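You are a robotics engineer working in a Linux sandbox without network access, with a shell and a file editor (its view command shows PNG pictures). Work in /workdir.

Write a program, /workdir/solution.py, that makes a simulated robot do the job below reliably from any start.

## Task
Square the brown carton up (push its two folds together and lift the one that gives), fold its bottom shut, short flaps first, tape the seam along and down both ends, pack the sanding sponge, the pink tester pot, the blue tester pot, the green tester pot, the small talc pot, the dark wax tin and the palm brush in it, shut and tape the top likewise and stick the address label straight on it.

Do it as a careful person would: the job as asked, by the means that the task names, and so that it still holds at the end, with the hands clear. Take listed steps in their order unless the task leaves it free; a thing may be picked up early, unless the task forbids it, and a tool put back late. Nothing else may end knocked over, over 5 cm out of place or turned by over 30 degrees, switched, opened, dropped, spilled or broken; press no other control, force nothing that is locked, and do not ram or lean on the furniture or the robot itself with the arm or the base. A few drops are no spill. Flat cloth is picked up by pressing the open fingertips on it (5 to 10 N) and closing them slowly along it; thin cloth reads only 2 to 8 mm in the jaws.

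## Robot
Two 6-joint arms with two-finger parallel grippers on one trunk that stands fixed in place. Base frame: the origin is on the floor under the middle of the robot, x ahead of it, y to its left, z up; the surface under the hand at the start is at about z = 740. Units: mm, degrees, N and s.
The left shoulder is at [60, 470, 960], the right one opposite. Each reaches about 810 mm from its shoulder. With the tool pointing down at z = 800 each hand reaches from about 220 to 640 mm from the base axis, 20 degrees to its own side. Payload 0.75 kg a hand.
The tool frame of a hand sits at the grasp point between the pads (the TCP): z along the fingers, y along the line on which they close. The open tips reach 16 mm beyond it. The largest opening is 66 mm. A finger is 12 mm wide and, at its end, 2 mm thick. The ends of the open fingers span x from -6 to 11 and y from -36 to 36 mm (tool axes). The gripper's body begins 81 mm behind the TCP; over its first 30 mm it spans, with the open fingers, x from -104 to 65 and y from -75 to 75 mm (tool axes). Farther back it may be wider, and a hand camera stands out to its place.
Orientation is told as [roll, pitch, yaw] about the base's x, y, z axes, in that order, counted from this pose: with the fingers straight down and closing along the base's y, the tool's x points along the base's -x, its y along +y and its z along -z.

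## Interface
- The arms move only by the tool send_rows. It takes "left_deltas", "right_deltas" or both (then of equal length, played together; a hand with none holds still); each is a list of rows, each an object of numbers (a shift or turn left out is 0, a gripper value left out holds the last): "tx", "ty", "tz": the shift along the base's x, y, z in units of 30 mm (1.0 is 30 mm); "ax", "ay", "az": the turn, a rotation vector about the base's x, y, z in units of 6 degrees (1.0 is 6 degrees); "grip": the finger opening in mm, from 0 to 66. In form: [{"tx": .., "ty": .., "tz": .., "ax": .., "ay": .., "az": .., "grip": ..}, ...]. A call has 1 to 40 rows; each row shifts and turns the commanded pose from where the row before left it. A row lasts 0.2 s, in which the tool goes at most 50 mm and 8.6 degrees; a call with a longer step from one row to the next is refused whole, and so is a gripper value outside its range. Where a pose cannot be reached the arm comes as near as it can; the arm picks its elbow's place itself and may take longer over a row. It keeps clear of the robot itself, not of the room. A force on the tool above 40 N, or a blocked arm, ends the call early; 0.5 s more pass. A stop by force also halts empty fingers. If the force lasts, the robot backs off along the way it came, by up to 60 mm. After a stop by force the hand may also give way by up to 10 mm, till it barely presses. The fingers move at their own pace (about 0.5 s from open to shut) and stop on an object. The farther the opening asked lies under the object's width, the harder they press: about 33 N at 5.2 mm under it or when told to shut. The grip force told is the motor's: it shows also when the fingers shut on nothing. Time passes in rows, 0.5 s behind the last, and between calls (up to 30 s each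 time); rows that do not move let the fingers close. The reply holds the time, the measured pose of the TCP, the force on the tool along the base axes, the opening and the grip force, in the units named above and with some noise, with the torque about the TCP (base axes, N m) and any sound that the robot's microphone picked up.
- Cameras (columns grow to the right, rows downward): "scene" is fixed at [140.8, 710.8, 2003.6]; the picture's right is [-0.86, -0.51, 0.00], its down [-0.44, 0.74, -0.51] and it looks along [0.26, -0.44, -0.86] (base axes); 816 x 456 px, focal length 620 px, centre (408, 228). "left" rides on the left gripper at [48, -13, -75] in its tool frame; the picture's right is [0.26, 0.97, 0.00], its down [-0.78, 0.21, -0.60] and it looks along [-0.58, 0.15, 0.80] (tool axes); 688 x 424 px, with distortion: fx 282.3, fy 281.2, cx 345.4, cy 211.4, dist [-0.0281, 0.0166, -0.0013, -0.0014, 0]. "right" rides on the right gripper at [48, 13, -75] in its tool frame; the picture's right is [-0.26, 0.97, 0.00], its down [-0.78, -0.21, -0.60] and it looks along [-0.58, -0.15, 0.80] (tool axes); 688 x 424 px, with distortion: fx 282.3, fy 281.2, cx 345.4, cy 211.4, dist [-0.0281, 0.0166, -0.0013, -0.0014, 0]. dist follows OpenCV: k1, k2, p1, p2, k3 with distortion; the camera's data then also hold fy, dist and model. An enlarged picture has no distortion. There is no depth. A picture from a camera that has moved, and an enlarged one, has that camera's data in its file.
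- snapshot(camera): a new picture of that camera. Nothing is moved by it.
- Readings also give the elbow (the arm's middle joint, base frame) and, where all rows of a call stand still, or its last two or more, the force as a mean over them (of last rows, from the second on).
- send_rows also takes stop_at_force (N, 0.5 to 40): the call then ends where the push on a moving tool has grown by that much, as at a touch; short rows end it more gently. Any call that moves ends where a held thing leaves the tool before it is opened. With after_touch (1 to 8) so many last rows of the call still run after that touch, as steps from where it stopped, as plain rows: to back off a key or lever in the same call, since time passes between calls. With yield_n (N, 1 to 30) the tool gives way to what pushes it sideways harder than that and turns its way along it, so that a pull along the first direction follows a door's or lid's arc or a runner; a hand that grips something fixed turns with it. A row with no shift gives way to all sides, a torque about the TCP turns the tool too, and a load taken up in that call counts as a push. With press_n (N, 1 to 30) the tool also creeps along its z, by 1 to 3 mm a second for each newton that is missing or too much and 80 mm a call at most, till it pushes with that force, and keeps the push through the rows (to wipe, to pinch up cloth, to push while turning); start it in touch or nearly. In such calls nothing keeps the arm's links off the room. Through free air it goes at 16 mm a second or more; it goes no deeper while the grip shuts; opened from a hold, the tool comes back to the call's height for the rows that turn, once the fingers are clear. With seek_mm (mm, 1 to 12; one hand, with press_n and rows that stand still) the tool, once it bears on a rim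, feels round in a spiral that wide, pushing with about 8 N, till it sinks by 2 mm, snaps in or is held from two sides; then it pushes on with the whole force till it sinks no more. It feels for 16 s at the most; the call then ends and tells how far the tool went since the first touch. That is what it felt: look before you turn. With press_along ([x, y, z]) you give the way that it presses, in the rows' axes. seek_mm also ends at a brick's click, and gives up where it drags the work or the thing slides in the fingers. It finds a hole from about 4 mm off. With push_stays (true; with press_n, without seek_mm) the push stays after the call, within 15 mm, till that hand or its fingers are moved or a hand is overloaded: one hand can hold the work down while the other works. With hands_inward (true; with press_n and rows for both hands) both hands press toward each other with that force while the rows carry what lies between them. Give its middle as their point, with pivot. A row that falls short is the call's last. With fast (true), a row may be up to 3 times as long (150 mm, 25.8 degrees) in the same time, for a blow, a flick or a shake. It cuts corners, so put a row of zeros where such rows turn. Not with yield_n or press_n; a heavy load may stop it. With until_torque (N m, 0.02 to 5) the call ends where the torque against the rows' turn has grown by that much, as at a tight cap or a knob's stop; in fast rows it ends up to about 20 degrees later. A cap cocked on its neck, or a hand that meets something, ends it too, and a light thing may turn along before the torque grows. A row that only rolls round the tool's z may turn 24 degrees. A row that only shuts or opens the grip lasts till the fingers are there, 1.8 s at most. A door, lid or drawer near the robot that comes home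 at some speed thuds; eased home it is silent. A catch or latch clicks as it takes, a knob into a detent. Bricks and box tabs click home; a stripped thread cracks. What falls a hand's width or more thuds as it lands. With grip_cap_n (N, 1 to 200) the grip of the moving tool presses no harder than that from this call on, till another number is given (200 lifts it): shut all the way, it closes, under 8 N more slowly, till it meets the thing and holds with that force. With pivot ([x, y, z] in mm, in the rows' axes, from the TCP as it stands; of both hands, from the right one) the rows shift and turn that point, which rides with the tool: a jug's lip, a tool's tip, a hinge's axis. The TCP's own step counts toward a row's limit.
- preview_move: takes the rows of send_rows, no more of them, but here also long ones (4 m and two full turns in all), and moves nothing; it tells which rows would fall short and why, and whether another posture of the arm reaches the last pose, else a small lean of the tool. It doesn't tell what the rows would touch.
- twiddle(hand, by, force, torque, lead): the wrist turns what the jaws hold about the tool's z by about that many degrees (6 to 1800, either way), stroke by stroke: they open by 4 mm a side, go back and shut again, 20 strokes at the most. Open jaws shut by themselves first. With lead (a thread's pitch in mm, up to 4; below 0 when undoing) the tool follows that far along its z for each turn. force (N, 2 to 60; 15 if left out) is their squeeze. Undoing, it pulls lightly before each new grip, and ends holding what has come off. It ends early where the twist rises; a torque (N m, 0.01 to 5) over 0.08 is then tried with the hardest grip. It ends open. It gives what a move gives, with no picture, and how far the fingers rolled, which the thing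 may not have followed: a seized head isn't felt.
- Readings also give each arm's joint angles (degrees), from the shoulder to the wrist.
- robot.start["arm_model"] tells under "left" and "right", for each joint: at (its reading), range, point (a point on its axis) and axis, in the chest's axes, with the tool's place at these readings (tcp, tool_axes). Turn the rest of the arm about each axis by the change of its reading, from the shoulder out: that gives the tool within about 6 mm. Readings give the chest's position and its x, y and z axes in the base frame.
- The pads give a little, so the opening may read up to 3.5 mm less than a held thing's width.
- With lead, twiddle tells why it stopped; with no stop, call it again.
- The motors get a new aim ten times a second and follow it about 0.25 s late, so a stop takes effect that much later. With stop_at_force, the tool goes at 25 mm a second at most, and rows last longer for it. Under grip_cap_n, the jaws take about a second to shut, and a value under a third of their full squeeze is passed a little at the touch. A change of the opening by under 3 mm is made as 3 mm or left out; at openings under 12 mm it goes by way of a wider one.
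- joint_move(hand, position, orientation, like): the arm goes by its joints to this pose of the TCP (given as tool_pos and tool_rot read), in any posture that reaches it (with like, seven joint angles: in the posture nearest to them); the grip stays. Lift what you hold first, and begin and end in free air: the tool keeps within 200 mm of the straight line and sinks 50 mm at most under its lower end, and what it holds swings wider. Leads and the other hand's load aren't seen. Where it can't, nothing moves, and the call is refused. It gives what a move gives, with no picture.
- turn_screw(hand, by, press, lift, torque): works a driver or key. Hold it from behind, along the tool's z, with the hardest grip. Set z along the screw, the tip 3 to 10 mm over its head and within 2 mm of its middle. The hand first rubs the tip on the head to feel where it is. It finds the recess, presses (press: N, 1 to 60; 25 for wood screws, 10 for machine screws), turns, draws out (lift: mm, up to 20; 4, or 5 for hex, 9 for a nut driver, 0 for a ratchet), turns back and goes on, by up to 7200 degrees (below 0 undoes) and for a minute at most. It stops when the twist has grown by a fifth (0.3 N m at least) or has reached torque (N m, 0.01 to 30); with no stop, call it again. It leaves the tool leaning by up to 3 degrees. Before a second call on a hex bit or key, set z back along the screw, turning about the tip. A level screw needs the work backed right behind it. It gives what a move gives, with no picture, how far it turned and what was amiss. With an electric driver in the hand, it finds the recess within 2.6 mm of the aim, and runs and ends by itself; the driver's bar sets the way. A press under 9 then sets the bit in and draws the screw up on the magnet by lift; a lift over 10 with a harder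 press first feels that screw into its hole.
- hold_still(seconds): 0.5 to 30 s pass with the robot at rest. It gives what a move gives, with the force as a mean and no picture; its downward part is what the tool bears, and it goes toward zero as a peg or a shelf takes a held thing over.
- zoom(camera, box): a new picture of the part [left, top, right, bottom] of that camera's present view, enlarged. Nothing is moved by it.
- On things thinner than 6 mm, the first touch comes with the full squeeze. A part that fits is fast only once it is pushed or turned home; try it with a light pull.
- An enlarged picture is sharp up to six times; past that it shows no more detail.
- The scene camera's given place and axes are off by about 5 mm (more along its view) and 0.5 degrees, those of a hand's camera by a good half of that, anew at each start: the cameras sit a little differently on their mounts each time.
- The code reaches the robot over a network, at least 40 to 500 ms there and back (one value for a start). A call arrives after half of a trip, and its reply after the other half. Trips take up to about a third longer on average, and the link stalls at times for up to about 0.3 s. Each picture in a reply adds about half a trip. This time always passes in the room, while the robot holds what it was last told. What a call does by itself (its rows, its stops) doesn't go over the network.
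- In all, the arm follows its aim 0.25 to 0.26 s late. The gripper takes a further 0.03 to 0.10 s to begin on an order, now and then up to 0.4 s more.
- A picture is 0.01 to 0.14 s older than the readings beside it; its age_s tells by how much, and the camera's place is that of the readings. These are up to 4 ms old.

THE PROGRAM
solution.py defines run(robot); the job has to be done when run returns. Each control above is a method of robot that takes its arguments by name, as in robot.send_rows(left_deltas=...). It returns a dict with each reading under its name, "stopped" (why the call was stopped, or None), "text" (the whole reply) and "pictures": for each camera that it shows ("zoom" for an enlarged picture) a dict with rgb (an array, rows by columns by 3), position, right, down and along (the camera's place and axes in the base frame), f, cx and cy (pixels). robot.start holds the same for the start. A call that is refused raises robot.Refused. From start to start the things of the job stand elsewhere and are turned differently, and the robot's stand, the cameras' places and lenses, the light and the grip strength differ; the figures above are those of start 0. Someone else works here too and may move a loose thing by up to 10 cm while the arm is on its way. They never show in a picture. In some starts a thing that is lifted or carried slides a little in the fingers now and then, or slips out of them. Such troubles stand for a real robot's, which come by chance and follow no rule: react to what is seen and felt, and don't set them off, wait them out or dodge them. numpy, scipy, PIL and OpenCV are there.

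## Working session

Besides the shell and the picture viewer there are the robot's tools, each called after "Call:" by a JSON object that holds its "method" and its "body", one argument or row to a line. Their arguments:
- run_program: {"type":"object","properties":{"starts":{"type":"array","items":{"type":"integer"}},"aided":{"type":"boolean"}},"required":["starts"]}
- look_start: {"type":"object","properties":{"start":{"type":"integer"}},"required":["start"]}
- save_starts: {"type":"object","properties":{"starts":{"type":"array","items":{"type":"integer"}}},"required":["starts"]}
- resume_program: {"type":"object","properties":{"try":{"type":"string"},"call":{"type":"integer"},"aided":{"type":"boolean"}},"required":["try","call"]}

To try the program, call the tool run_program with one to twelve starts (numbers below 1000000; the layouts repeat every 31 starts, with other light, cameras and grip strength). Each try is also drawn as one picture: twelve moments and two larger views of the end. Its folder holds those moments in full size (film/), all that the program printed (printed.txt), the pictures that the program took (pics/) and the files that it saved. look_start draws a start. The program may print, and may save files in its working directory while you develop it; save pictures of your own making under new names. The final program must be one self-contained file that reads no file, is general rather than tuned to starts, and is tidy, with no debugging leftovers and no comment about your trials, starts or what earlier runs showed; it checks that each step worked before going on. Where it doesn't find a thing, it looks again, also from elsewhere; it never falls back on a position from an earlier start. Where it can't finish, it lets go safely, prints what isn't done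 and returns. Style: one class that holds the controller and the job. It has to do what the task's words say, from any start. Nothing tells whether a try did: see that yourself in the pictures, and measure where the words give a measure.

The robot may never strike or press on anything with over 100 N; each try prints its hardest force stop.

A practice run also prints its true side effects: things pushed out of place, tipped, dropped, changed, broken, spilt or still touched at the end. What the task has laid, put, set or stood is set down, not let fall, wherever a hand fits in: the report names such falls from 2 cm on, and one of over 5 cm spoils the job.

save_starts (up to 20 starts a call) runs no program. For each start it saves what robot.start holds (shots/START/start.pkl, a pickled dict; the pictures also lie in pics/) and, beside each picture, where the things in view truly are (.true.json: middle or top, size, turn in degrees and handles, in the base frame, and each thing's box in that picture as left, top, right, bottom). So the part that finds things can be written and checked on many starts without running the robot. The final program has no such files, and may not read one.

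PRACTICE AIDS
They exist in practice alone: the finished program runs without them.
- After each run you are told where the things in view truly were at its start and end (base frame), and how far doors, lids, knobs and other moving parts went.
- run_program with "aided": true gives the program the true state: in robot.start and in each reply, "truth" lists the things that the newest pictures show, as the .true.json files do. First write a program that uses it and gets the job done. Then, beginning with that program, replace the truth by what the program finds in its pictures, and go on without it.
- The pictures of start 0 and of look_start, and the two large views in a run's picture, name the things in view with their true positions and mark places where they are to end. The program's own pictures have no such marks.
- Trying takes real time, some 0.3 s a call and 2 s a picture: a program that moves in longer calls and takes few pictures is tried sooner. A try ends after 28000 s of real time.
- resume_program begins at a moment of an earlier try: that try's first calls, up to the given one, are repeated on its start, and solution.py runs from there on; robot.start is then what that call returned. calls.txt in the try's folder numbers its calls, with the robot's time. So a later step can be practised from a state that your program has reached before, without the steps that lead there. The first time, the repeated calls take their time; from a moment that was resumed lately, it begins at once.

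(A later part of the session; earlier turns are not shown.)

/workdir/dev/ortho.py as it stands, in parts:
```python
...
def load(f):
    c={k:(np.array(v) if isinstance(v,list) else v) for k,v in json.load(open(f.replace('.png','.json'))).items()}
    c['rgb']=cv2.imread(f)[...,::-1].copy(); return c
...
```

```bash
cd /workdir; ls; ls src dev; cat src/a_geometry.py
```

```text
dev
pics
runs
shots
solution.py
src
start0
tmp
dev:
L.py
aid.py
an1.py
an2.py
cal1.py
cal2.py
e.py
e1.py
kin.py
lay.py
lib0.py
lib1.py
mk.sh
mont.py
ops.py
ortho.py
sq.py

src:
a_geometry.py
m_motion.py
"""Squares up a flat carton, tapes its bottom, packs it, tapes its top and labels it.

Units are mm, degrees and N, in the base frame. A hand's pose is (fingertip position, axes).
The carton's frame lies in its middle: u along the seam, v across it, w from bottom to top.
"""
import cv2
import numpy as np
from scipy.spatial.transform import Rotation

EX, EY, EZ = np.eye(3)
HANDS = ("left", "right")
SIDE = {"left": -1.0, "right": 1.0}
OTHER = {"left": "right", "right": "left"}
DOWN = np.diag([-1.0, 1.0, -1.0])
TABLE = 740.0

# The arms: sizes, joint ranges, and how the soft joints sag, stick and give (degrees, N m/rad).
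SHOULDER = {"left": np.array([60.0, 470.0, 960.0]), "right": np.array([60.0, -470.0, 960.0])}
UPPER_ARM, FOREARM, HAND, TIP, CRANK = 305.9, 300.0, 216.0, 16.0, 11.25
LOWEST = np.array([-175.0, -104.0, 20.0, -175.0, -105.0, -175.0])
HIGHEST = np.array([175.0, 70.0, 178.0, 175.0, 126.0, 175.0])
SAG = np.array([0.0, -0.9, -0.55, 0.0, 0.13, 0.05])
PLAY = np.array([0.11, 0.66, 0.44, 0.2, 0.24, 0.26])
STIFFNESS = np.array([80.0, 235.0, 280.0, 60.0, 200.0, 40.0])


def cos_sin(degrees):
    return np.cos(np.radians(degrees)), np.sin(np.radians(degrees))


def norm(vector):
    return float(np.linalg.norm(vector))


def unit(vector):
    return np.asarray(vector, float) / norm(vector)


def wrap(degrees, period=360.0):
    return (degrees + period / 2) % period - period / 2


def turn(vector):
    """The rotation with this rotation vector (degrees)."""
    return cv2.Rodrigues(np.radians(np.asarray(vector, float)))[0]


def turn_vector(rotation):
    return np.degrees(Rotation.from_matrix(rotation).as_rotvec())


def about_y(degrees):
    c, s = cos_sin(degrees)
    return np.array([[c, 0, s], [0, 1, 0], [-s, 0, c]])


def about_z(degrees):
    c, s = cos_sin(degrees)
    return np.array([[c, -s, 0], [s, c, 0], [0, 0, 1]])


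def heading(degrees):
    return np.array([*cos_sin(degrees), 0.0])


def bearing(vector):
    return float(np.degrees(np.arctan2(vector[1], vector[0])))


def at_height(point, z):
    return np.array([point[0], point[1], z], float)


def axes(z, x):
    """Axes whose z is given and whose x is as near to the given one as can be."""
    z = unit(z)
    x = unit(x - z * (x @ z))
    return np.column_stack([x, np.cross(z, x), z])


def leaning(toward, degrees):
    """Fingers that point down and, by so many degrees, toward a level direction."""
    c, s = cos_sin(degrees)
    return -EZ * c + toward * s


def shifted(pose, by):
    return (pose[0] + by, *pose[1:])


def backed(pose, distance):
    return shifted(pose, -pose[1][:, 2] * distance)


def chain(hand, q):
    """Fingertip, tool axes, elbow, wrist and the six joint axes at the angles q."""
    s = SIDE[hand]
    base = about_z(s * q[0])
    elbow = SHOULDER[hand] + base @ about_y(q[1] + CRANK)[:, 2] * UPPER_ARM
    forearm = base @ about_y(q[1] + q[2])
    wrist = elbow + forearm[:, 2] * FOREARM
    rolled = forearm @ about_z(s * q[3])
    tool = rolled @ about_y(q[4]) @ about_z(s * q[5])
    joints = np.array([s * EZ, base[:, 1], base[:, 1], s * forearm[:, 2], rolled[:, 1], s * tool[:, 2]])
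    return wrist + tool[:, 2] * HAND, tool, elbow, wrist, joints


def forward(hand, q):
    return chain(hand, q)[:2]


def joint_torques(hand, q, force, point=None):
    """What the joints bear (N m) when the tool pushes with this force at its tip or at a point."""
    tip, _, elbow, wrist, joints = chain(hand, q)
    levers = (tip if point is None else point) - np.array([SHOULDER[hand]] * 2 + [elbow] + [wrist] * 3)
    return np.sum(joints * np.cross(levers, force), axis=1) / 1000


def postures(hand, pose):
    """The two sets of joint angles for a pose; out of reach, those of the stretched arm."""
    s = SIDE[hand]
    wrist = pose[0] - pose[1][:, 2] * HAND - SHOULDER[hand]
    swivel = bearing(wrist)
    bend = np.arccos(np.clip((wrist @ wrist - UPPER_ARM**2 - FOREARM**2) / (2 * UPPER_ARM * FOREARM), -1, 0.995))
    lift = np.arctan2(norm(wrist[:2]), wrist[2]) - np.arctan2(FOREARM * np.sin(bend), UPPER_ARM + FOREARM * np.cos(bend))
    lift, bend = np.degrees(lift), np.degrees(bend)
    rest = (about_z(swivel) @ about_y(lift + bend)).T @ pose[1]
    pitch = np.degrees(np.arccos(np.clip(rest[2, 2], -1, 1)))
    roll, spin = bearing(rest[:, 2]), bearing([-rest[2, 0], rest[2, 1]])
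    arm = [s * swivel, lift - CRANK, bend + CRANK]
    return [np.array(arm + [s * roll, pitch, s * spin]),
            np.array(arm + [wrap(s * roll + 180), -pitch, wrap(s * spin + 180)])]


def inverse(hand, pose, near):
    """The joint angles for a pose that lie nearest to the given ones."""
    both = postures(hand, pose)
    for q in both:
        q[[3, 5]] = near[[3, 5]] + wrap(q[[3, 5]] - near[[3, 5]])
    return min(both, key=lambda q: np.abs(q - near).sum())


def margin(q):
    """Degrees to the nearest end of a joint's range."""
    return float(np.minimum(q - LOWEST, HIGHEST - q).min())


def reach(hand, pose):
    return max(margin(q) for q in postures(hand, pose))


def between(a, b, share):
    """The pose (with its force) part of the way from a to b."""
    return (a[0] + (b[0] - a[0]) * share, turn(turn_vector(b[1] @ a[1].T) * share) @ a[1], a[2] + (b[2] - a[2]) * share)


def row_between(a, b):
    """The row that takes the command from one fingertip pose to another."""
    shift = ((b[0] - b[1][:, 2] * TIP) - (a[0] - a[1][:, 2] * TIP)) / 30
    spin = turn_vector(b[1] @ a[1].T) / 6
    return np.concatenate([shift, spin])
```

```bash
cd /workdir; cat src/m_motion.py; cat dev/aid.py; cat dev/mk.sh; cat dev/e.py
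```

```text
class CartonPacker:
    """Controller and job."""

    def __init__(self, robot):
        self.robot = robot
        self.reading = robot.start
        self.offsets = {hand: np.zeros(6) for hand in HANDS}
        self.way = {hand: np.zeros(6) for hand in HANDS}
        self.load = {hand: None for hand in HANDS}
        self.goal, self.force, self.aim = {}, {}, {}
        for hand in HANDS:
            self.adopt(hand)

    # ---- Readings and motion ----

    def read_angles(self, hand):
        tool = Rotation.from_euler("xyz", self.reading[hand + "_tool_rot"], degrees=True).as_matrix() @ DOWN
        tip = np.array(self.reading[hand + "_tool_pos"]) + tool[:, 2] * TIP
        told = np.delete(np.array(self.reading[hand + "_joint angles"], float), 2)
        exact = inverse(hand, (tip, tool), told)
        return exact if np.abs(exact - told).max() < 0.3 else told

    def angles(self, hand):
        return self.read_angles(hand) + self.offsets[hand]

    def pose(self, hand):
        return forward(hand, self.angles(hand))

    def planned(self, hand):
        return forward(hand, self.goal[hand])

    def gap(self, hand):
        return self.reading[hand + "_finger_gap"]

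    def command(self, hand):
        """The pose to ask for so that the soft arm comes to rest at its goal, pushing as wanted."""
        q = self.goal[hand]
        torque = joint_torques(hand, q, self.force[hand])
        if self.load[hand] is not None:
            weight, place = self.load[hand]
            tip, tool = forward(hand, q)
            torque += joint_torques(hand, q, EZ * weight, tip + tool @ place)
        return forward(hand, q - self.offsets[hand] + SAG + PLAY * self.way[hand] + np.degrees(torque / STIFFNESS))

    def adopt(self, hand):
        """Takes the place where the arm stands as its goal."""
        self.goal[hand], self.force[hand] = self.angles(hand), np.zeros(3)
        self.aim[hand] = self.command(hand)

    def send(self, rows, grips=None, **options):
        """Plays rows (six numbers each) for one hand or both; tells whether they ran through."""
        count = len(next(iter(rows.values())))
        for first in range(0, count, 40):
            deltas = {}
            for hand, own in rows.items():
                part = [dict(zip(("tx", "ty", "tz", "ax", "ay", "az"), map(float, row))) for row in own[first:first + 40]]
                if grips and hand in grips and first == 0:
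                    part[0]["grip"] = float(grips[hand])
                deltas[hand + "_deltas"] = part
            self.reading = self.robot.send_rows(**deltas, **options)
            if self.reading["stopped"]:
                for hand in rows:
                    self.adopt(hand)
                return False
        return True

    def follow(self, steps, grips=None, rest=0, **options):
        """Leads the arms through steps, each {hand: (joint angles, force)}."""
        hands = [hand for hand in HANDS if hand in steps[0]]
        rows = {hand: [] for hand in hands}
        for step in steps:
            new = {}
            for hand in hands:
                q, self.force[hand] = step[hand]
                self.way[hand] = np.clip(self.way[hand] + (q - self.goal[hand]) / 0.3, -1, 1)
                self.goal[hand] = q
                aim = self.command(hand)
                new[hand], self.aim[hand] = row_between(self.aim[hand], aim), aim
            parts = int(max(max(norm(row[:3]) / 1.6, norm(row[3:]) / 1.4) for row in new.values())) + 1
            for hand in hands:
                rows[hand] += [new[hand] / parts] * parts
        for hand in hands:
            rows[hand] += [np.zeros(6)] * rest
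        return self.send(rows, grips, **options)

    def move(self, *ways, step=25.0, grips=None, rest=0, **options):
        """Moves in straight lines through ways, each {hand: (tip, axes[, force to push with])}."""
        hands = [hand for hand in HANDS if any(hand in way for way in ways)]
        here = {hand: (*self.planned(hand), self.force[hand]) for hand in hands}
        q = {hand: self.goal[hand] for hand in hands}
        steps = []
        for way in ways:
            there = {hand: (*way[hand], np.zeros(3))[:3] if hand in way else here[hand] for hand in hands}
            count = max(max(norm(there[hand][0] - here[hand][0]) / step, norm(there[hand][2] - here[hand][2]) / 4,
                            norm(turn_vector(there[hand][1] @ here[hand][1].T)) / min(7.0, 2 + step / 5)) for hand in hands)
            count = int(count) + 1
            for k in range(1, count + 1):
                steps.append({})
                for hand in hands:
                    pose = between(here[hand], there[hand], k / count)
                    q[hand] = inverse(hand, pose, q[hand])
                    steps[-1][hand] = (q[hand], pose[2])
            here = there
        return self.follow(steps, grips, rest, **options)

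    def shift(self, step=25.0, **by):
        return self.move({hand: shifted(self.planned(hand), vector) for hand, vector in by.items()}, step=step)

    def settle(self, *hands, tries=2, within=2.0):
        """Takes out what free arms still miss their goals by."""
        for _ in range(tries):
            rows = {hand: row_between(self.pose(hand), self.planned(hand)) for hand in hands}
            rows = {hand: row for hand, row in rows.items()
                    if norm(self.pose(hand)[0] - self.planned(hand)[0]) > within or norm(row[3:]) * 6 > 1.0}
            if not rows:
                return
            parts = int(max(max(norm(row[:3]), norm(row[3:])) for row in rows.values())) + 1
            self.send({hand: [row / parts] * parts for hand, row in rows.items()})

    def grip(self, cap=200, **openings):
        self.send({hand: [np.zeros(6)] * 3 for hand in openings}, openings, grip_cap_n=cap)

    def touch(self, hand, direction, depth, force=7.0):
        """Feels its way along a direction; tells whether it met something."""
        return not self.move({hand: shifted(self.planned(hand), direction * depth)}, step=4, stop_at_force=force)

    def glide(self, targets, grips=None):
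        """Takes the arms straight through their joints' space to these angles."""
        starts = {hand: self.goal[hand] for hand in targets}
        count = int(max(np.abs(targets[hand] - starts[hand]).max() for hand in targets) / 6) + 1
        shares = np.arange(1, count + 1) / count
        return self.follow([{hand: (starts[hand] + (targets[hand] - starts[hand]) * share, np.zeros(3)) for hand in targets}
                            for share in shares], grips)

    def swing(self, poses, grips=None):
        targets = {}
        for hand, pose in poses.items():
            options = sorted(postures(hand, pose), key=lambda q: (margin(q) < 2, np.abs(q - self.goal[hand]).sum()))
            targets[hand] = options[0]
        self.glide(targets, grips)
        self.settle(*poses)


import pickle,time
np.set_printoptions(precision=1,suppress=True,linewidth=200)
cs=cos_sin
def watchdog(sec=900):
    import threading,os,sys
    def die(): print('WATCHDOG'); sys.stdout.flush(); os._exit(3)
    t=threading.Timer(sec,die); t.daemon=True; t.start()
def truebox(T):
    """box frame from truth parts: centre, R=[U,V(top),N], theta, flap angles"""
    th=90.
    for k,g in (('left',0),('right',0),('back',1)):
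        t=T.get(f'brown carton {k} wall')
        if t: th=180-t['now'] if g else t['now']
    c,s=cs(th); e=np.array([c,0,s]); V=EY; m=e*85
    W={'front':(np.zeros(3),EZ),'back':(e*170,-EZ),'left':(-120*EX+m,np.array([s,0,-c])),'right':(120*EX+m,-np.array([s,0,-c]))}
    A=[];B=[];fl={}
    for k,(p,n) in W.items():
        t=T.get('brown carton' if k=='front' else f'brown carton {k} wall')
        if t: A.append(p-n*1.8-m); B.append(t['centre'])
        for e2,sg in (('bottom',-1),('top',1)):
            t=T.get(f'brown carton {k} {e2} flap')
            if t:
                h=p+V*sg*(55.5 if k in('front','back') else 52); a,b=cs(t['now']); d=V*sg*a+n*b; o=V*sg*b-n*a
                A+=[h+d*42.5+o*1.8-m,h-m]; B+=[t['centre'],t['pivot']]; fl[k[0]+e2[0]]=t['now']
    if len(A)<3: return None
    A=np.array(A);B=np.array(B,float)
    R=Rotation.align_vectors(B-B.mean(0),A-A.mean(0))[0].as_matrix(); p=B.mean(0)-R@A.mean(0)
    return p,R,th,fl,np.abs(A@R.T+p-B).max()
class Dev(CartonPacker):
    def __init__(s,robot,sec=900):
        watchdog(sec); s.truth={}; s.fresh={}; s.note(robot.start); s.scn=robot.start.get('pictures',{}).get('scene')
        if 'left_tool_pos' not in robot.start: robot.start=robot.send_rows(left_deltas=[{}])
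        super().__init__(robot); s.c=np.array([400,20,850.])
    def note(s,r): s.fresh={t['name']:t for t in r.get('truth',[])}; s.truth.update(s.fresh)
    def follow(s,steps,*a,**k):
        for h in steps[0]:
            m=min(steps,key=lambda e:margin(e[h][0]))[h][0]
            if margin(m)<0: print('  !! limit',h,m)
        r=super().follow(steps,*a,**k)
        if not r and 'stop_at_force' not in k: print('  !! stopped',s.reading['time_s'],s.reading['stopped'][:110])
        return r
    def shot(s,c):
        r=s.robot.snapshot(camera=c); s.note(r)
        if c=='scene': s.scn=r['pictures']['scene']
        return r['pictures'][c]
    def zoom_at(s,P,half):
        if s.scn is None: s.shot('scene')
        cam=s.scn; H,W=456,816; d=np.asarray(P,float)-cam['position']; z=d@cam['along']
        u=cam['cx']+cam['f']*(d@cam['right'])/z; v=cam['cy']+cam['f']*(d@cam['down'])/z
        hh=min(half*cam['f']/z,H/2); hw=hh*W/H; u=np.clip(u,hw,W-hw); v=np.clip(v,hh,H-hh)
        r=s.robot.zoom(camera='scene',box=[int(max(0,u-hw)),int(max(0,v-hh)),int(min(W,u+hw)),int(min(H,v+hh))]); s.note(r); return r['pictures']['zoom']
    def see(x,tag='',P=None,half=260,cam=None):
        x.shot(cam) if cam else x.zoom_at(x.c if P is None else P,half)
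        b=truebox(x.fresh); g=x.fresh.get('red tape gun'); g='gun %s y%s t%s'%(g['centre'],g['yaw'],g['tilt']) if g else ''
        if b is None: print(' >>',tag,'no box',g); return
        p,R,th,fl,e=b; x.c,x.R,x.th=p,R,th
        k=np.argmax(np.abs(R[2])); u=R[:,0]; x.u=unit(u*[1,1,0])
        print(' >>',tag,p.round(),'yaw %.0f'%bearing(u),'UVN'[k]+'+-'[int(R[2,k]<0)],'tilt %.0f'%np.degrees(np.arccos(min(1,abs(R[2,k])))),'th %.0f'%th,' '.join(f'{k}{v:.0f}' for k,v in fl.items()),g)
    def rep(s,tag,*hs):
        print(tag,'t',s.reading['time_s'],*[f"{h[0]} {s.pose(h)[0]} err {s.pose(h)[0]-s.planned(h)[0]} F {s.reading[h+'_contact_force']} gap {s.gap(h)}" for h in hs or HANDS])
#!/bin/bash
cd /workdir; cat src/[a-y]_*.py dev/aid.py "$@" > solution.py; python3 -c "import ast;ast.parse(open('solution.py').read())"
def leanR(u,s,tilt,cam=-1): return axes(leaning(-s*u,tilt),cam*s*u)
def longs(x,H):
    c,u=x.c.copy(),x.u; c[2]=H; v=np.cross(EZ,u)
    def far(a,tilt,U,out=0,r=60):
        ca,sa=cs(a); return (c+v*(85-r*sa+12*ca+out)+EZ*(r*ca+4*sa)+u*U,leanR(u,1,tilt))
    def near(a,U,r=60,off=33):
        ca,sa=cs(a); return (c-v*(85-r*sa+4*ca-off)+EZ*(r*ca+4*sa)+u*U,leanR(u,-1,30))
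    x.shift(left=np.array([0,20,70]),right=np.array([0,-20,70]))
    x.swing({'left':near(0,-40,125,2),'right':far(0,55,110,25,120)},{'left':60,'right':0})
    x.move({'left':near(0,-20,48,2),'right':far(0,50,10,30)},step=15); x.settle(*HANDS); x.grip(left=0); x.see('held')
    for a,t,U in ((0,50,10),(20,46,10),(45,42,20),(70,38,35),(90,35,45)):
        x.move({'right':far(a,t,U,r=60-a/9)},step=8); x.settle('right',tries=1); x.see(a)
    x.send({'right':[np.zeros(6)]*8},press_n=12,press_along=[0,0,-1],push_stays=True); x.see('press'); x.rep('')
    x.grip(left=66)
    for a,U in ((0,-10),(20,-15),(45,-30),(70,-45),(90,-50)):
        x.move({'left':near(a,U,r=62-a/9)},step=8); x.settle('left',tries=1); x.see(a)
    x.send({'left':[np.zeros(6)]*8},press_n=10,press_along=[0,0,-1],push_stays=True); x.rep('')
    x.shift(right=u*60+EZ*90); x.settle('right'); x.see('held'); x.rep('')
def run(robot):
    x=Dev(robot); x.see('start'); longs(x,936.5); print(x.truth.get('red tape gun'))
```

```bash
cd /workdir; cat dev/sq.py; cat dev/ops.py; nproc; free -g
```

```text
def RY(tilt,d,sg):
    a,b=cs(tilt); return framey(-EZ*a+d*b,sg*d)
def RX(tilt,d,sg):
    a,b=cs(tilt); return frame(-EZ*a+d*b,sg*d)
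def wall(x):
    f=x.fresh
    for k,g in (('left',lambda a:a),('right',lambda a:a),('back',lambda a:180-a)):
        if f'brown carton {k} wall' in f: return g(f[f'brown carton {k} wall']['now'])
def square(x,over=135,hold=0,V=-30):
    tip=lambda p,R,y=0: (p-R[:,2]*16-R[:,1]*y,R)
    tp=lambda h,y=0: x.pose(h)[0]+x.pose(h)[1]@[0,y,16]
    c,u,v=flatc(x)
    def RLf(t,roll): return RX(t,u,1)@rz(roll)
    RL=RLf(18,0); RR=RY(5,-u,1); Y=0
    tl=c-140*u+V*v; tr=c+308*u+V*v
    x.go(left=(*tip(tl+100*EZ,RL),0),right=(*tip(tr+100*EZ,RR,Y),0))
    x.go(left=tip(tl+45*EZ,RL),right=tip(tr+45*EZ,RR,Y))
    x.fix({'left':tip(tl+40*EZ,RL),'right':tip(tr+40*EZ,RR,Y)})
    x.by(left=[0,0,-20],right=[0,0,-20],step=7)
    for h in HANDS:
        x.by(**{h:[0,0,-40]},step=4,stop_at_force=7)
    A=tp('left'); C=tp('right',Y); print(A,C); A=c-124*u+V*v+EZ*(A[2]-740); C=c+292*u+V*v+EZ*(C[2]-740)
    def sq(F,th,tl=(18,0),tr=5,lift=None,pad=2,sh=0,left=True,dz=0,**kw):
        ca,sa=cs(th); Cn=C+u*(170*(ca-1)+sh)+EZ*(dz+(170*sa if lift is None else lift)); An=A+u*sh
        d=unit(Cn-An)
        return x.go(left=loaded('left',*tip(An,RLf(*tl)),d*F,x.q('left')) if left is True else left,right=loaded('right',*tip(Cn,RY(tr,-u,1),Y),-d*F,x.q('right')),step=8,pad=pad)
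    def show(tag):
        x.zoom_at('scene',c+100*u+[0,0,60],260)
        a=wall(x); b=x.fresh.get('brown carton',{})
        l,r=tp('left'),tp('right',Y)
        print(tag,'ang',a,b.get('centre'),b.get('tilt'),'L',np.array([(l-c)@u,(l-c)@v,l[2]]),'R',np.array([(r-c)@u,(r-c)@v,r[2]]),x.last['left_contact_force'][1],x.last['right_contact_force'][1:],(x.last.get('stopped') or '')[:60])
        return a
    sq(0,0); sq(8,0)
    for F in (12,15,18,22,25,28):
        sq(F,0,lift=25,pad=4)
        if show(F)>4: break
    else: return
    for F,th,tl_,tr_,sh in ((14,14,(18,0),5,0),(10,22,(18,0),5,5),(7,35,(22,0),5,20),(5,50,(32,90),10,50),(4,70,(42,90),15,85),(4,90,(50,90),15,110)):
        sq(F,th,tl_,tr_,sh=sh)
        if th>40: show((F,th))
    sq(3,100,(50,90),15,sh=110,dz=-12); show(100)
    x.by(left=-u*60+EZ*30,step=10); show('left off')
    x.by(left=-u*110+EZ*100)
    for th in (110,120,over):
        sq(1,th,tr=20,sh=110,left=None,dz=-15); show(th)
    if hold: x.r.hold_still(seconds=hold)
    for th in (120,105,90):
        sq(0,th,tr=20,sh=110,left=None,dz=-12); show(th)
    sq(0,80,tr=20,sh=110,left=None,dz=-12); show(80)
    x.by(right=u*50,step=6); show('free')
    x.r.hold_still(seconds=5); show('later')
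def hand(s,u,line,e,sg):
    a,b=cs(e); return framey(-s*u*a+np.cross(line,u)*b,sg*line)
def squeeze(x,T,F):
    """T: hand->(tip point,R)"""
    d=unit(T['right'][0]-T['left'][0])
    return {h:loaded(h,*tip(*T[h]),-SIDE[h]*d*F,x.q(h)) for h in HANDS}
def dist(x): return np.linalg.norm(tp(x,'left')-tp(x,'right'))
def row(d=(0,0,0),a=(0,0,0)): return {k:float(v) for k,v in zip(('tx','ty','tz','ax','ay','az'),(*(np.asarray(d)/30),*(np.asarray(a)/6)))}
def resync(x):
    for h in HANDS: x.cmd[h]=x.pose(h)
def rep(x,tag):
    print(tag,'t',x.last['time_s'],'L',tp(x,'left'),'R',tp(x,'right'),'d %.0f'%dist(x),x.last['left_contact_force'],x.last['right_contact_force'],x.last.get('stopped'))
def G(D,g): return {h:(*D[h][:2],g) for h in D}
def shifted(D,d): return {h:(D[h][0]+np.asarray(d,float),*D[h][1:]) for h in D}
def swing(x,T,**kw):
    """joint-space move"""
    Q={}
    for h,t in T.items():
        q0=ik(h,*x.cmd[h],near=x.q(h)); q0=x.q(h) if q0 is None else q0
        c=[q for q in (ik(h,*t[:2]),ik(h,*t[:2],True)) if margin(q)>0]
        if not c: print('  !! swing no IK',h,t[0],iks(h,*t[:2])); return x.path([T],**kw)
        Q[h]=(q0,min(c,key=lambda q:np.abs(q-q0).sum()))
    n=int(max(np.abs(b-a).max() for a,b in Q.values())/6)+1
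    return x.path([{h:(*fk(h,a+(b-a)*i/n),*T[h][2:]) for h,(a,b) in Q.items()} for i in range(1,n+1)],step=45,astep=8.4,**kw)
def flaphold(c,yaw,phi,t=35,splay=0,back=0,N=5,deep=36):
    """hand poses on the two short flaps facing the robot; box turned by phi about u"""
    u=np.array([*cs(yaw),0]); v=np.cross(EZ,u); M=rotv(-u*phi); D={}
    for h in HANDS:
        s=SIDE[h]; S=rotv(EZ*s*splay); a,b=cs(t); z=v*a-EZ*b
        R=S@frame(z,-EZ); p=s*122*u-52*v+EZ*N+S@(-(85-deep)*v-z*back)
        D[h]=tip(c+M@p,M@R)
    return D
def stand2(x,goal,yaw,t=32,splay=20):
    c=x.c.copy(); c[2]=828; y0=np.degrees(np.arctan2(x.u[1],x.u[0]))
    x.path([G(shifted(flaphold(c,y0,0,t+25,back=90),EZ*70),56),flaphold(c,y0,0,t,back=70)],astep=8)
    x.fix(flaphold(c,y0,0,t,back=65))
    x.path([flaphold(c,y0,0,t)],step=12); x.fix(flaphold(c,y0,0,t),n=1)
    x.grip(0,0); see(x,'held')
    W=[]
    for phi in (0,15,30,45,60,75,90):
        f=phi/90; cc=c*(1-f)+np.array([*goal,0])*f; a,b=cs(phi); cc[2]=740+140*b+88*a+25
        W.append(flaphold(cc,y0*(1-f)+yaw*f,phi,t,splay*f))
    x.path(W,step=15,astep=5); x.fix(W[-1])
    x.by(left=[0,0,-45],right=[0,0,-45],step=4,stop_at_force=8); rep(x,'down')
    cc[2]=880
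    x.grip(30,30); x.path([G(flaphold(cc,yaw,90,t-10,5),40),flaphold(cc,yaw,90,t-25,5,deep=-25)],step=15); see(x,'free')
def shorts(x,H,end=140):
    c,u=x.c.copy(),x.u; c[2]=H-3.5
    def T(a,tilt,out=0,r=62):
        ca,sa=cs(a); D={}
        for h in HANDS:
            s=SIDE[h]; p=c+s*u*(120-r*sa+6*ca+out)+EZ*(r*ca+6*sa); ct,st=cs(tilt)
            D[h]=tip(p,frame(-EZ*ct-s*u*st,s*u),66)
        return D
    swing(x,shifted(T(0,45,50),EZ*50)); x.path([T(0,55,35)]); x.fix({h:t[:2] for h,t in T(0,55,25).items()})
    for a,t in ((15,53),(30,50),(45,47),(60,44),(75,40),(90,36),(105,31),(end,26)):
        x.path([T(a,t)],step=8,pad=1); see(x,a)
        if x.th<65: return
    rep(x,'over')
    x.path([T(a,t) for a,t in ((120,26),(100,31),(70,35))],step=10)
    x.by(left=-u*90+EZ*70,right=u*90+EZ*70); see(x,'rest')
def onflap(c,u,h,a,t=-15,r=50,H=933,V=0):
    """hand holding the upright short flap on its side, folded inward by a"""
    v=np.cross(EZ,u); s=SIDE[h]; M=rotv(-v*s*a); ct,st=cs(t)
    return tip(np.array([c[0],c[1],H])+s*120*u+V*v+M@(EZ*r+s*2*u),M@frame(-EZ*ct-v*st,-v))
def leanR(u,s,tilt,cam=-1):
    ct,st=cs(tilt); return frame(-EZ*ct-s*u*st,cam*s*u)
def longs(x,H):
    c,u=x.c.copy(),x.u; c[2]=H; v=np.cross(EZ,u)
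    def far(a,tilt,U,out=0,r=64):
        ca,sa=cs(a); return tip(c+v*(85-r*sa+12*ca+out)+EZ*(r*ca+4*sa)+u*U,leanR(u,1,tilt),0)
    def near(a,U,r=60,off=33):
        ca,sa=cs(a); return tip(c-v*(85-r*sa+4*ca-off)+EZ*(r*ca+4*sa)+u*U,leanR(u,-1,30))
    x.by(left=[0,20,70],right=[0,-20,70])
    T={'left':(*near(0,-40,125,2),60),'right':far(0,42,40,35,120)}
    swing(x,T); x.fix({h:t[:2] for h,t in T.items()})
    T={'left':near(0,-20,48,2),'right':far(0,42,10,35)}
    x.path([T],step=15); x.fix({h:t[:2] for h,t in T.items()},n=1); x.grip(left=0); see(x,'held')
    for a,t,U in ((0,42,10),(20,42,10),(45,42,20),(70,38,35),(90,35,50)):
        x.path([{'right':far(a,t,U,r=64-a/9)}],step=8,pad=1); see(x,a)
    x.by(right=[0,0,-14],step=4); see(x,'press'); rep(x,'')
    x.grip(left=66)
    for a,U in ((0,-25),(20,-30),(45,-40),(70,-50),(90,-55)):
        x.path([{'left':near(a,U,r=62-a/9)}],step=8,pad=1); see(x,a)
    x.by(left=[0,0,-14],step=4); x.by(right=u*60+EZ*80); see(x,'held'); rep(x,'')
2
               total        used        free      shared  buff/cache   available
Mem:               3           0           3           0           0           3
Swap:              0           0           0
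```

View /workdir/start0/pics/000_scene.png

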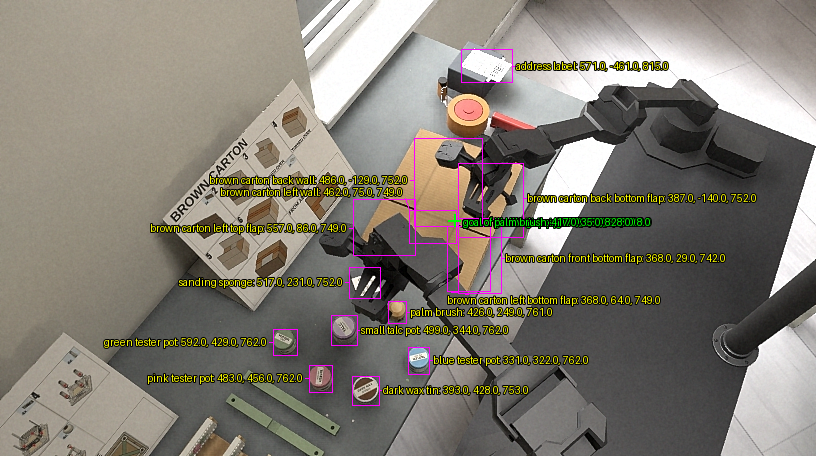

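```bash
cd /workdir; ls pics tmp runs | head -120; ls runs/001*/pics | head -50; cat dev/lay.py | head -40; python3 - <<'E'
import json
d=json.load(open('shots/9/pics/000_scene.true.json'))
for t in (d if isinstance(d,list) else d.get('things',d)): print(t)
E
```

```text
pics:

runs:
002_start9
003_start3
004_start3
005_start1
006_start18
007_start11
008_start14
009_start9
010_start9
011_start9
012_start9
013_start9
014_start9
015_start9
016_start9
017_start17
018_start17
019_start9
020_start9
021_start9
022_start9
023_start9
024_start9
025_start9
026_start9
027_start9
028_start9
029_start9
030_start9
031_start9
032_start9
033_start3
033_start9
034_start3
034_start9
035_start9

tmp:
m.png
m0.png
m12.png
m18.png
m6.png
t.py
import sys; sys.path.insert(0,'dev')
from an2 import *
S=0.33
ims=[]
for s in range(20):
    T=truth(s); im=np.full((230,450,3),255,np.uint8)
    px=lambda p:(int((700-p[1])*S),int((800-p[0])*S))
    def poly(P,col,t=1): cv2.polylines(im,[np.array([px(p) for p in P])],True,col,t)
    i=T['brown carton inside']; a=np.radians(i['yaw']); u=np.array([np.cos(a),np.sin(a)]); v=np.array([-u[1],u[0]])
    c=np.array(i['top'][:2])+49.5*v; L=np.array(T['address label']['centre'][:2])
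    poly([c+u*a+v*b for a,b in ((-120,-141),(290,-141),(290,141),(-120,141))],(30,100,180))
    poly([c+u*a+v*b for a,b in ((-120,-56),(290,-56),(290,56),(-120,56))],(30,100,180))
    poly([L+d for d in ((-57,-38),(57,-38),(57,38),(-57,38))],(0,0,0))
    cv2.circle(im,px(L+(-41,140)),int(58*S),(0,120,255),1); poly([L+(-215,114),L+(-90,114)],(0,0,255),5); cv2.circle(im,px(L+(77,93)),5,(0,0,0),1)
    poly([(L[0]-290,700),(L[0]-290,-660)],(120,120,120)); poly([(165,700),(165,-660)],(0,0,0),2)
    poly([(L[0]+100,L[1]+490),(L[0]+100,L[1]+900)],(0,160,0))
    for p in ((60,470),(60,-470)): cv2.circle(im,px(p),int(600*S),(220,220,220),1)
    n=0
    for k,t in T.items():
        if any(w in k for w in('pot','tin','brush','sponge')):
            n+=1
            p=np.array(t['centre'][:2])
            if 'sponge' in k:
                a=np.radians(t['yaw']); e=np.array([np.cos(a),np.sin(a)]); f=np.array([-e[1],e[0]])
                poly([p+e*a+f*b for a,b in ((-45,-25),(45,-25),(45,25),(-45,25))],(90,90,90),2)
            else: cv2.circle(im,px(p),int(t['size'][0]/2*S),(200,0,200),-1)
    cv2.putText(im,f"{s} n={n} c={c.round()}",(2,12),0,0.4,(0,0,0),1); cv2.rectangle(im,(0,0),(449,229),(0,0,0),1)
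    ims.append(im)
cv2.imwrite('tmp/m.png',np.vstack([np.hstack(ims[i:i+4]) for i in range(0,20,4)]))
{'name': 'brown carton', 'centre': [427.0, 141.0, 742.0], 'size': [240.0, 111.0, 4.0], 'yaw': -87.0, 'tilt': 0, 'foot_top_z': [740.0, 743.0], 'box': [349, 245, 410, 261]}
{'name': 'sanding sponge', 'centre': [427.0, 377.0, 752.0], 'size': [90.0, 50.0, 25.0], 'yaw': 69.0, 'tilt': 0, 'foot_top_z': [740.0, 765.0], 'box': [313, 267, 375, 321]}
{'name': 'brown carton inside', 'top': [377.0, 139.0, 828.0], 'size': [228.0, 158.0], 'yaw': -87.0}
{'name': 'pink tester pot', 'centre': [332.0, 340.0, 762.0], 'size': [44.0, 44.0, 44.0], 'yaw': -96.0, 'tilt': 0, 'foot_top_z': [740.0, 784.0], 'box': [395, 271, 423, 308]}
{'name': 'blue tester pot', 'centre': [435.0, 478.0, 762.0], 'size': [44.0, 44.0, 44.0], 'yaw': 137.0, 'tilt': 0, 'foot_top_z': [740.0, 784.0], 'box': [292, 313, 324, 355]}
{'name': 'green tester pot', 'centre': [331.0, 558.0, 762.0], 'size': [44.0, 44.0, 44.0], 'yaw': 155.0, 'tilt': 0, 'foot_top_z': [740.0, 784.0], 'box': [329, 379, 365, 425]}
{'name': 'small talc pot', 'centre': [517.0, 519.0, 762.0], 'size': [52.0, 52.0, 44.0], 'yaw': -69.0, 'tilt': 0, 'foot_top_z': [740.0, 784.0], 'box': [224, 315, 265, 361]}
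{'name': 'dark wax tin', 'centre': [302.0, 414.0, 753.0], 'size': [54.0, 54.0, 26.0], 'yaw': -56.0, 'tilt': 0, 'foot_top_z': [740.0, 766.0], 'box': [391, 314, 427, 352]}
{'name': 'palm brush', 'centre': [270.0, 278.0, 761.0], 'size': [38.0, 38.0, 43.0], 'yaw': 70.0, 'tilt': 0, 'foot_top_z': [740.0, 783.0], 'box': [446, 260, 470, 292]}
{'name': 'address label', 'centre': [518.0, -369.0, 815.0], 'size': [76.0, 114.0, 0.0], 'yaw': -87.0, 'tilt': 0, 'foot_top_z': [814.0, 816.0], 'box': [432, 55, 470, 73]}
{'name': 'brown carton back bottom flap', 'centre': [337.0, -34.0, 752.0], 'handles': [[304.0, -74.0, 752.0]], 'moves': 'turns', 'axis': [0.05, -1.0, 0.0], 'pivot': [380.0, -31.0, 752.0], 'now': 0.0, 'shut_open': [90.0, 0.0], 'box': [438, 138, 505, 208]}
{'name': 'brown carton front bottom flap', 'centre': [328.0, 136.0, 742.0], 'handles': [[291.0, 173.0, 742.0]], 'moves': 'turns', 'axis': [-0.05, 1.0, 0.0], 'pivot': [371.0, 138.0, 742.0], 'now': 0.0, 'shut_open': [90.0, 0.0], 'box': [410, 192, 488, 269]}
{'name': 'brown carton left bottom flap', 'centre': [330.0, 171.0, 749.0], 'handles': [[297.0, 142.0, 750.0]], 'moves': 'turns', 'axis': [0.05, -1.0, 0.03], 'pivot': [373.0, 174.0, 749.0], 'now': 0.0, 'shut_open': [90.0, 0.0], 'box': [407, 200, 478, 267]}
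{'name': 'brown carton back wall', 'centre': [436.0, -28.0, 752.0], 'moves': 'turns', 'axis': [-1.0, -0.05, 0.0], 'pivot': [442.0, -148.0, 750.0], 'now': 178.0, 'shut_open': [90.0, 0.0], 'box': [382, 130, 468, 200]}
{'name': 'brown carton left wall', 'centre': [425.0, 176.0, 749.0], 'moves': 'turns', 'axis': [-1.0, -0.05, 0.0], 'pivot': [429.0, 91.0, 750.0], 'now': 2.0, 'shut_open': [90.0, 0.0], 'box': [351, 189, 435, 259]}
{'name': 'brown carton back top flap', 'centre': [534.0, -23.0, 752.0], 'handles': [[569.0, -21.0, 752.0]], 'moves': 'turns', 'axis': [-0.05, 1.0, 0.0], 'pivot': [491.0, -26.0, 752.0], 'now': 0.0, 'shut_open': [90.0, 0.0], 'box': [344, 139, 402, 188]}ls: cannot access 'runs/001*/pics': No such file or directory
```

```bash
cd /workdir; ls runs/00[2-8]*/pics | head -90; cat dev/mont.py; cat runs/003_start3/printed.txt | head -30
```

```text
runs/002_start9/pics:
000_left.json
000_left.png
000_right.json
000_right.png
000_scene.json
000_scene.png
001_zoom.json
001_zoom.png
003_zoom.json
003_zoom.png
004_zoom.json
004_zoom.png
005_zoom.json
005_zoom.png
006_zoom.json
006_zoom.png
007_scene.json
007_scene.png

runs/003_start3/pics:
000_left.json
000_left.png
000_right.json
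000_right.png
000_scene.json
000_scene.png
005_scene.json
005_scene.png
006_zoom.json
006_zoom.png
007_zoom.json
007_zoom.png
008_zoom.json
008_zoom.png
011_right.json
011_right.png
012_zoom.json
012_zoom.png
014_right.json
014_right.png
015_zoom.json
015_zoom.png
018_right.json
018_right.png
019_zoom.json
019_zoom.png
022_right.json
022_right.png
023_zoom.json
023_zoom.png

runs/004_start3/pics:
000_left.json
000_left.png
000_right.json
000_right.png
000_scene.json
000_scene.png
002_zoom.json
002_zoom.png
006_right.json
006_right.png
007_zoom.json
007_zoom.png
012_right.json
012_right.png
013_zoom.json
013_zoom.png
018_right.json
018_right.png
019_zoom.json
019_zoom.png
024_right.json
024_right.png
025_zoom.json
025_zoom.png
029_left.json
029_left.png
030_zoom.json
030_zoom.png

runs/005_start1/pics:
000_left.json
000_left.png
000_right.json
000_right.png
000_scene.json
000_scene.png
002_scene.json
import sys
from PIL import Image, ImageDraw
def mont(files,out,cols=2,w=None):
    ims=[Image.open(f).convert('RGB') for f in files]
    if w: ims=[i.resize((w,int(i.height*w/i.width)),Image.LANCZOS) for i in ims]
    W=max(i.width for i in ims); H=max(i.height for i in ims)
    rows=(len(ims)+cols-1)//cols
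    M=Image.new('RGB',(W*cols,H*rows))
    d=ImageDraw.Draw(M)
    for k,i in enumerate(ims):
        M.paste(i,((k%cols)*W,(k//cols)*H)); 
        d.rectangle([(k%cols)*W,(k//cols)*H,(k%cols)*W+100,(k//cols)*H+12],fill=(0,0,0))
        d.text(((k%cols)*W+2,(k//cols)*H),files[k].split('/')[-1],fill=(255,255,0))
    M.save(out)
if __name__=='__main__':
    a=sys.argv[1:]; cols=2; w=None
    while a[0].startswith('-'):
        if a[0]=='-c': cols=int(a[1])
        if a[0]=='-w': w=int(a[1])
        a=a[2:]
    mont(a,'/workdir/tmp/m.png',cols,w)
t=5.1 left cmd [ 300.  500. 1100.] [0. 0. 0.] err [ 0.8 -2.  -4.5] [-0.2  0.8 -0.2] F [1.3, -0.2, -3.9] gap 66.0 q [-6.7, -21.1, 0.0, 104.6, 0.1, 97.4, -6.9] 
t=5.1 right cmd [ 330. -600. 1100.] [0. 0. 0.] err [-2.5  1.8  9.8] [ 1.3  0.2 -0.1] F [-6.7, 3.0, -6.3] gap 66.0 q [-26.3, -10.7, 0.0, 92.3, 1.0, 99.2, -26.1] 
t=6.1 right cmd [ 330. -600. 1100.] [0. 0. 0.] err [-2.2  1.7 10.2] [ 1.3  0.2 -0. ] F [-6.3, 3.0, -5.4] gap 66.0 q [-26.3, -10.7, 0.0, 92.2, 1.1, 99.3, -26.2] 
t=7.1 right cmd [ 330. -600. 1100.] [0. 0. 0.] err [-1.9  1.8 10.5] [ 1.3  0.2 -0. ] F [-4.9, 2.9, -5.2] gap 66.0 q [-26.3, -10.7, 0.0, 92.2, 1.1, 99.3, -26.2] 
None
t=12.5 right cmd [ 493.8 -265.2  933.6] [ 0. 30.  0.] err [-2.1 -2.3  5.1] [ 0.5 -0.  -0.7] F [-15.6, -5.2, -2.4] gap 66.0 q [20.6, 50.0, 0.0, 39.1, 12.5, 118.5, 24.4] 
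t=15.2 right cmd [ 403.6 -265.2  943.1] [0. 0. 0.] err [-0.5  0.9  2.2] [ 0.8  0.9 -0.2] F [8.5, 4.9, 0.5] gap 66.0 q [30.4, 11.4, 0.0, 97.5, 1.2, 71.5, 30.1] 
t=19.4 right cmd [ 416.2 -294.8  943.1] [ 0.  0. 70.] err [-3.6 -0.8  3. ] [ 0.4  2.4 -0.1] F [-1.5, -0.7, -3.1] gap 66.0 q [25.6, 11.2, 0.0, 97.7, 1.4, 73.1, -44.8] 
t=25.6 right cmd [ 422.3 -244.4  943.1] [  0.   0. -60.] err [-2.5 -2.2  6.6] [-0.4 -0.5  0. ] F [-6.7, -4.4, -1.1] gap 66.0 q [32.1, 15.0, 0.0, 91.5, -0.6, 73.4, 92.2] 
{'name': 'red tape gun', 'centre': [410.0, -276.0, 769.0], 'size': [307.0, 125.0, 58.0], 'yaw': 2.0, 'tilt': 0, 'foot_top_z': [740.0, 798.0], 'handles': [[318.0, -297.0, 769.0]]}
```

```bash
cd /workdir; python3 dev/mont.py -c 2 -w 800 runs/002_start9/pics/003_zoom.png runs/002_start9/pics/004_zoom.png runs/003_start3/pics/011_right.png runs/003_start3/pics/014_right.png runs/003_start3/pics/018_right.png runs/003_start3/pics/022_right.png
```

```text
(no output)
```

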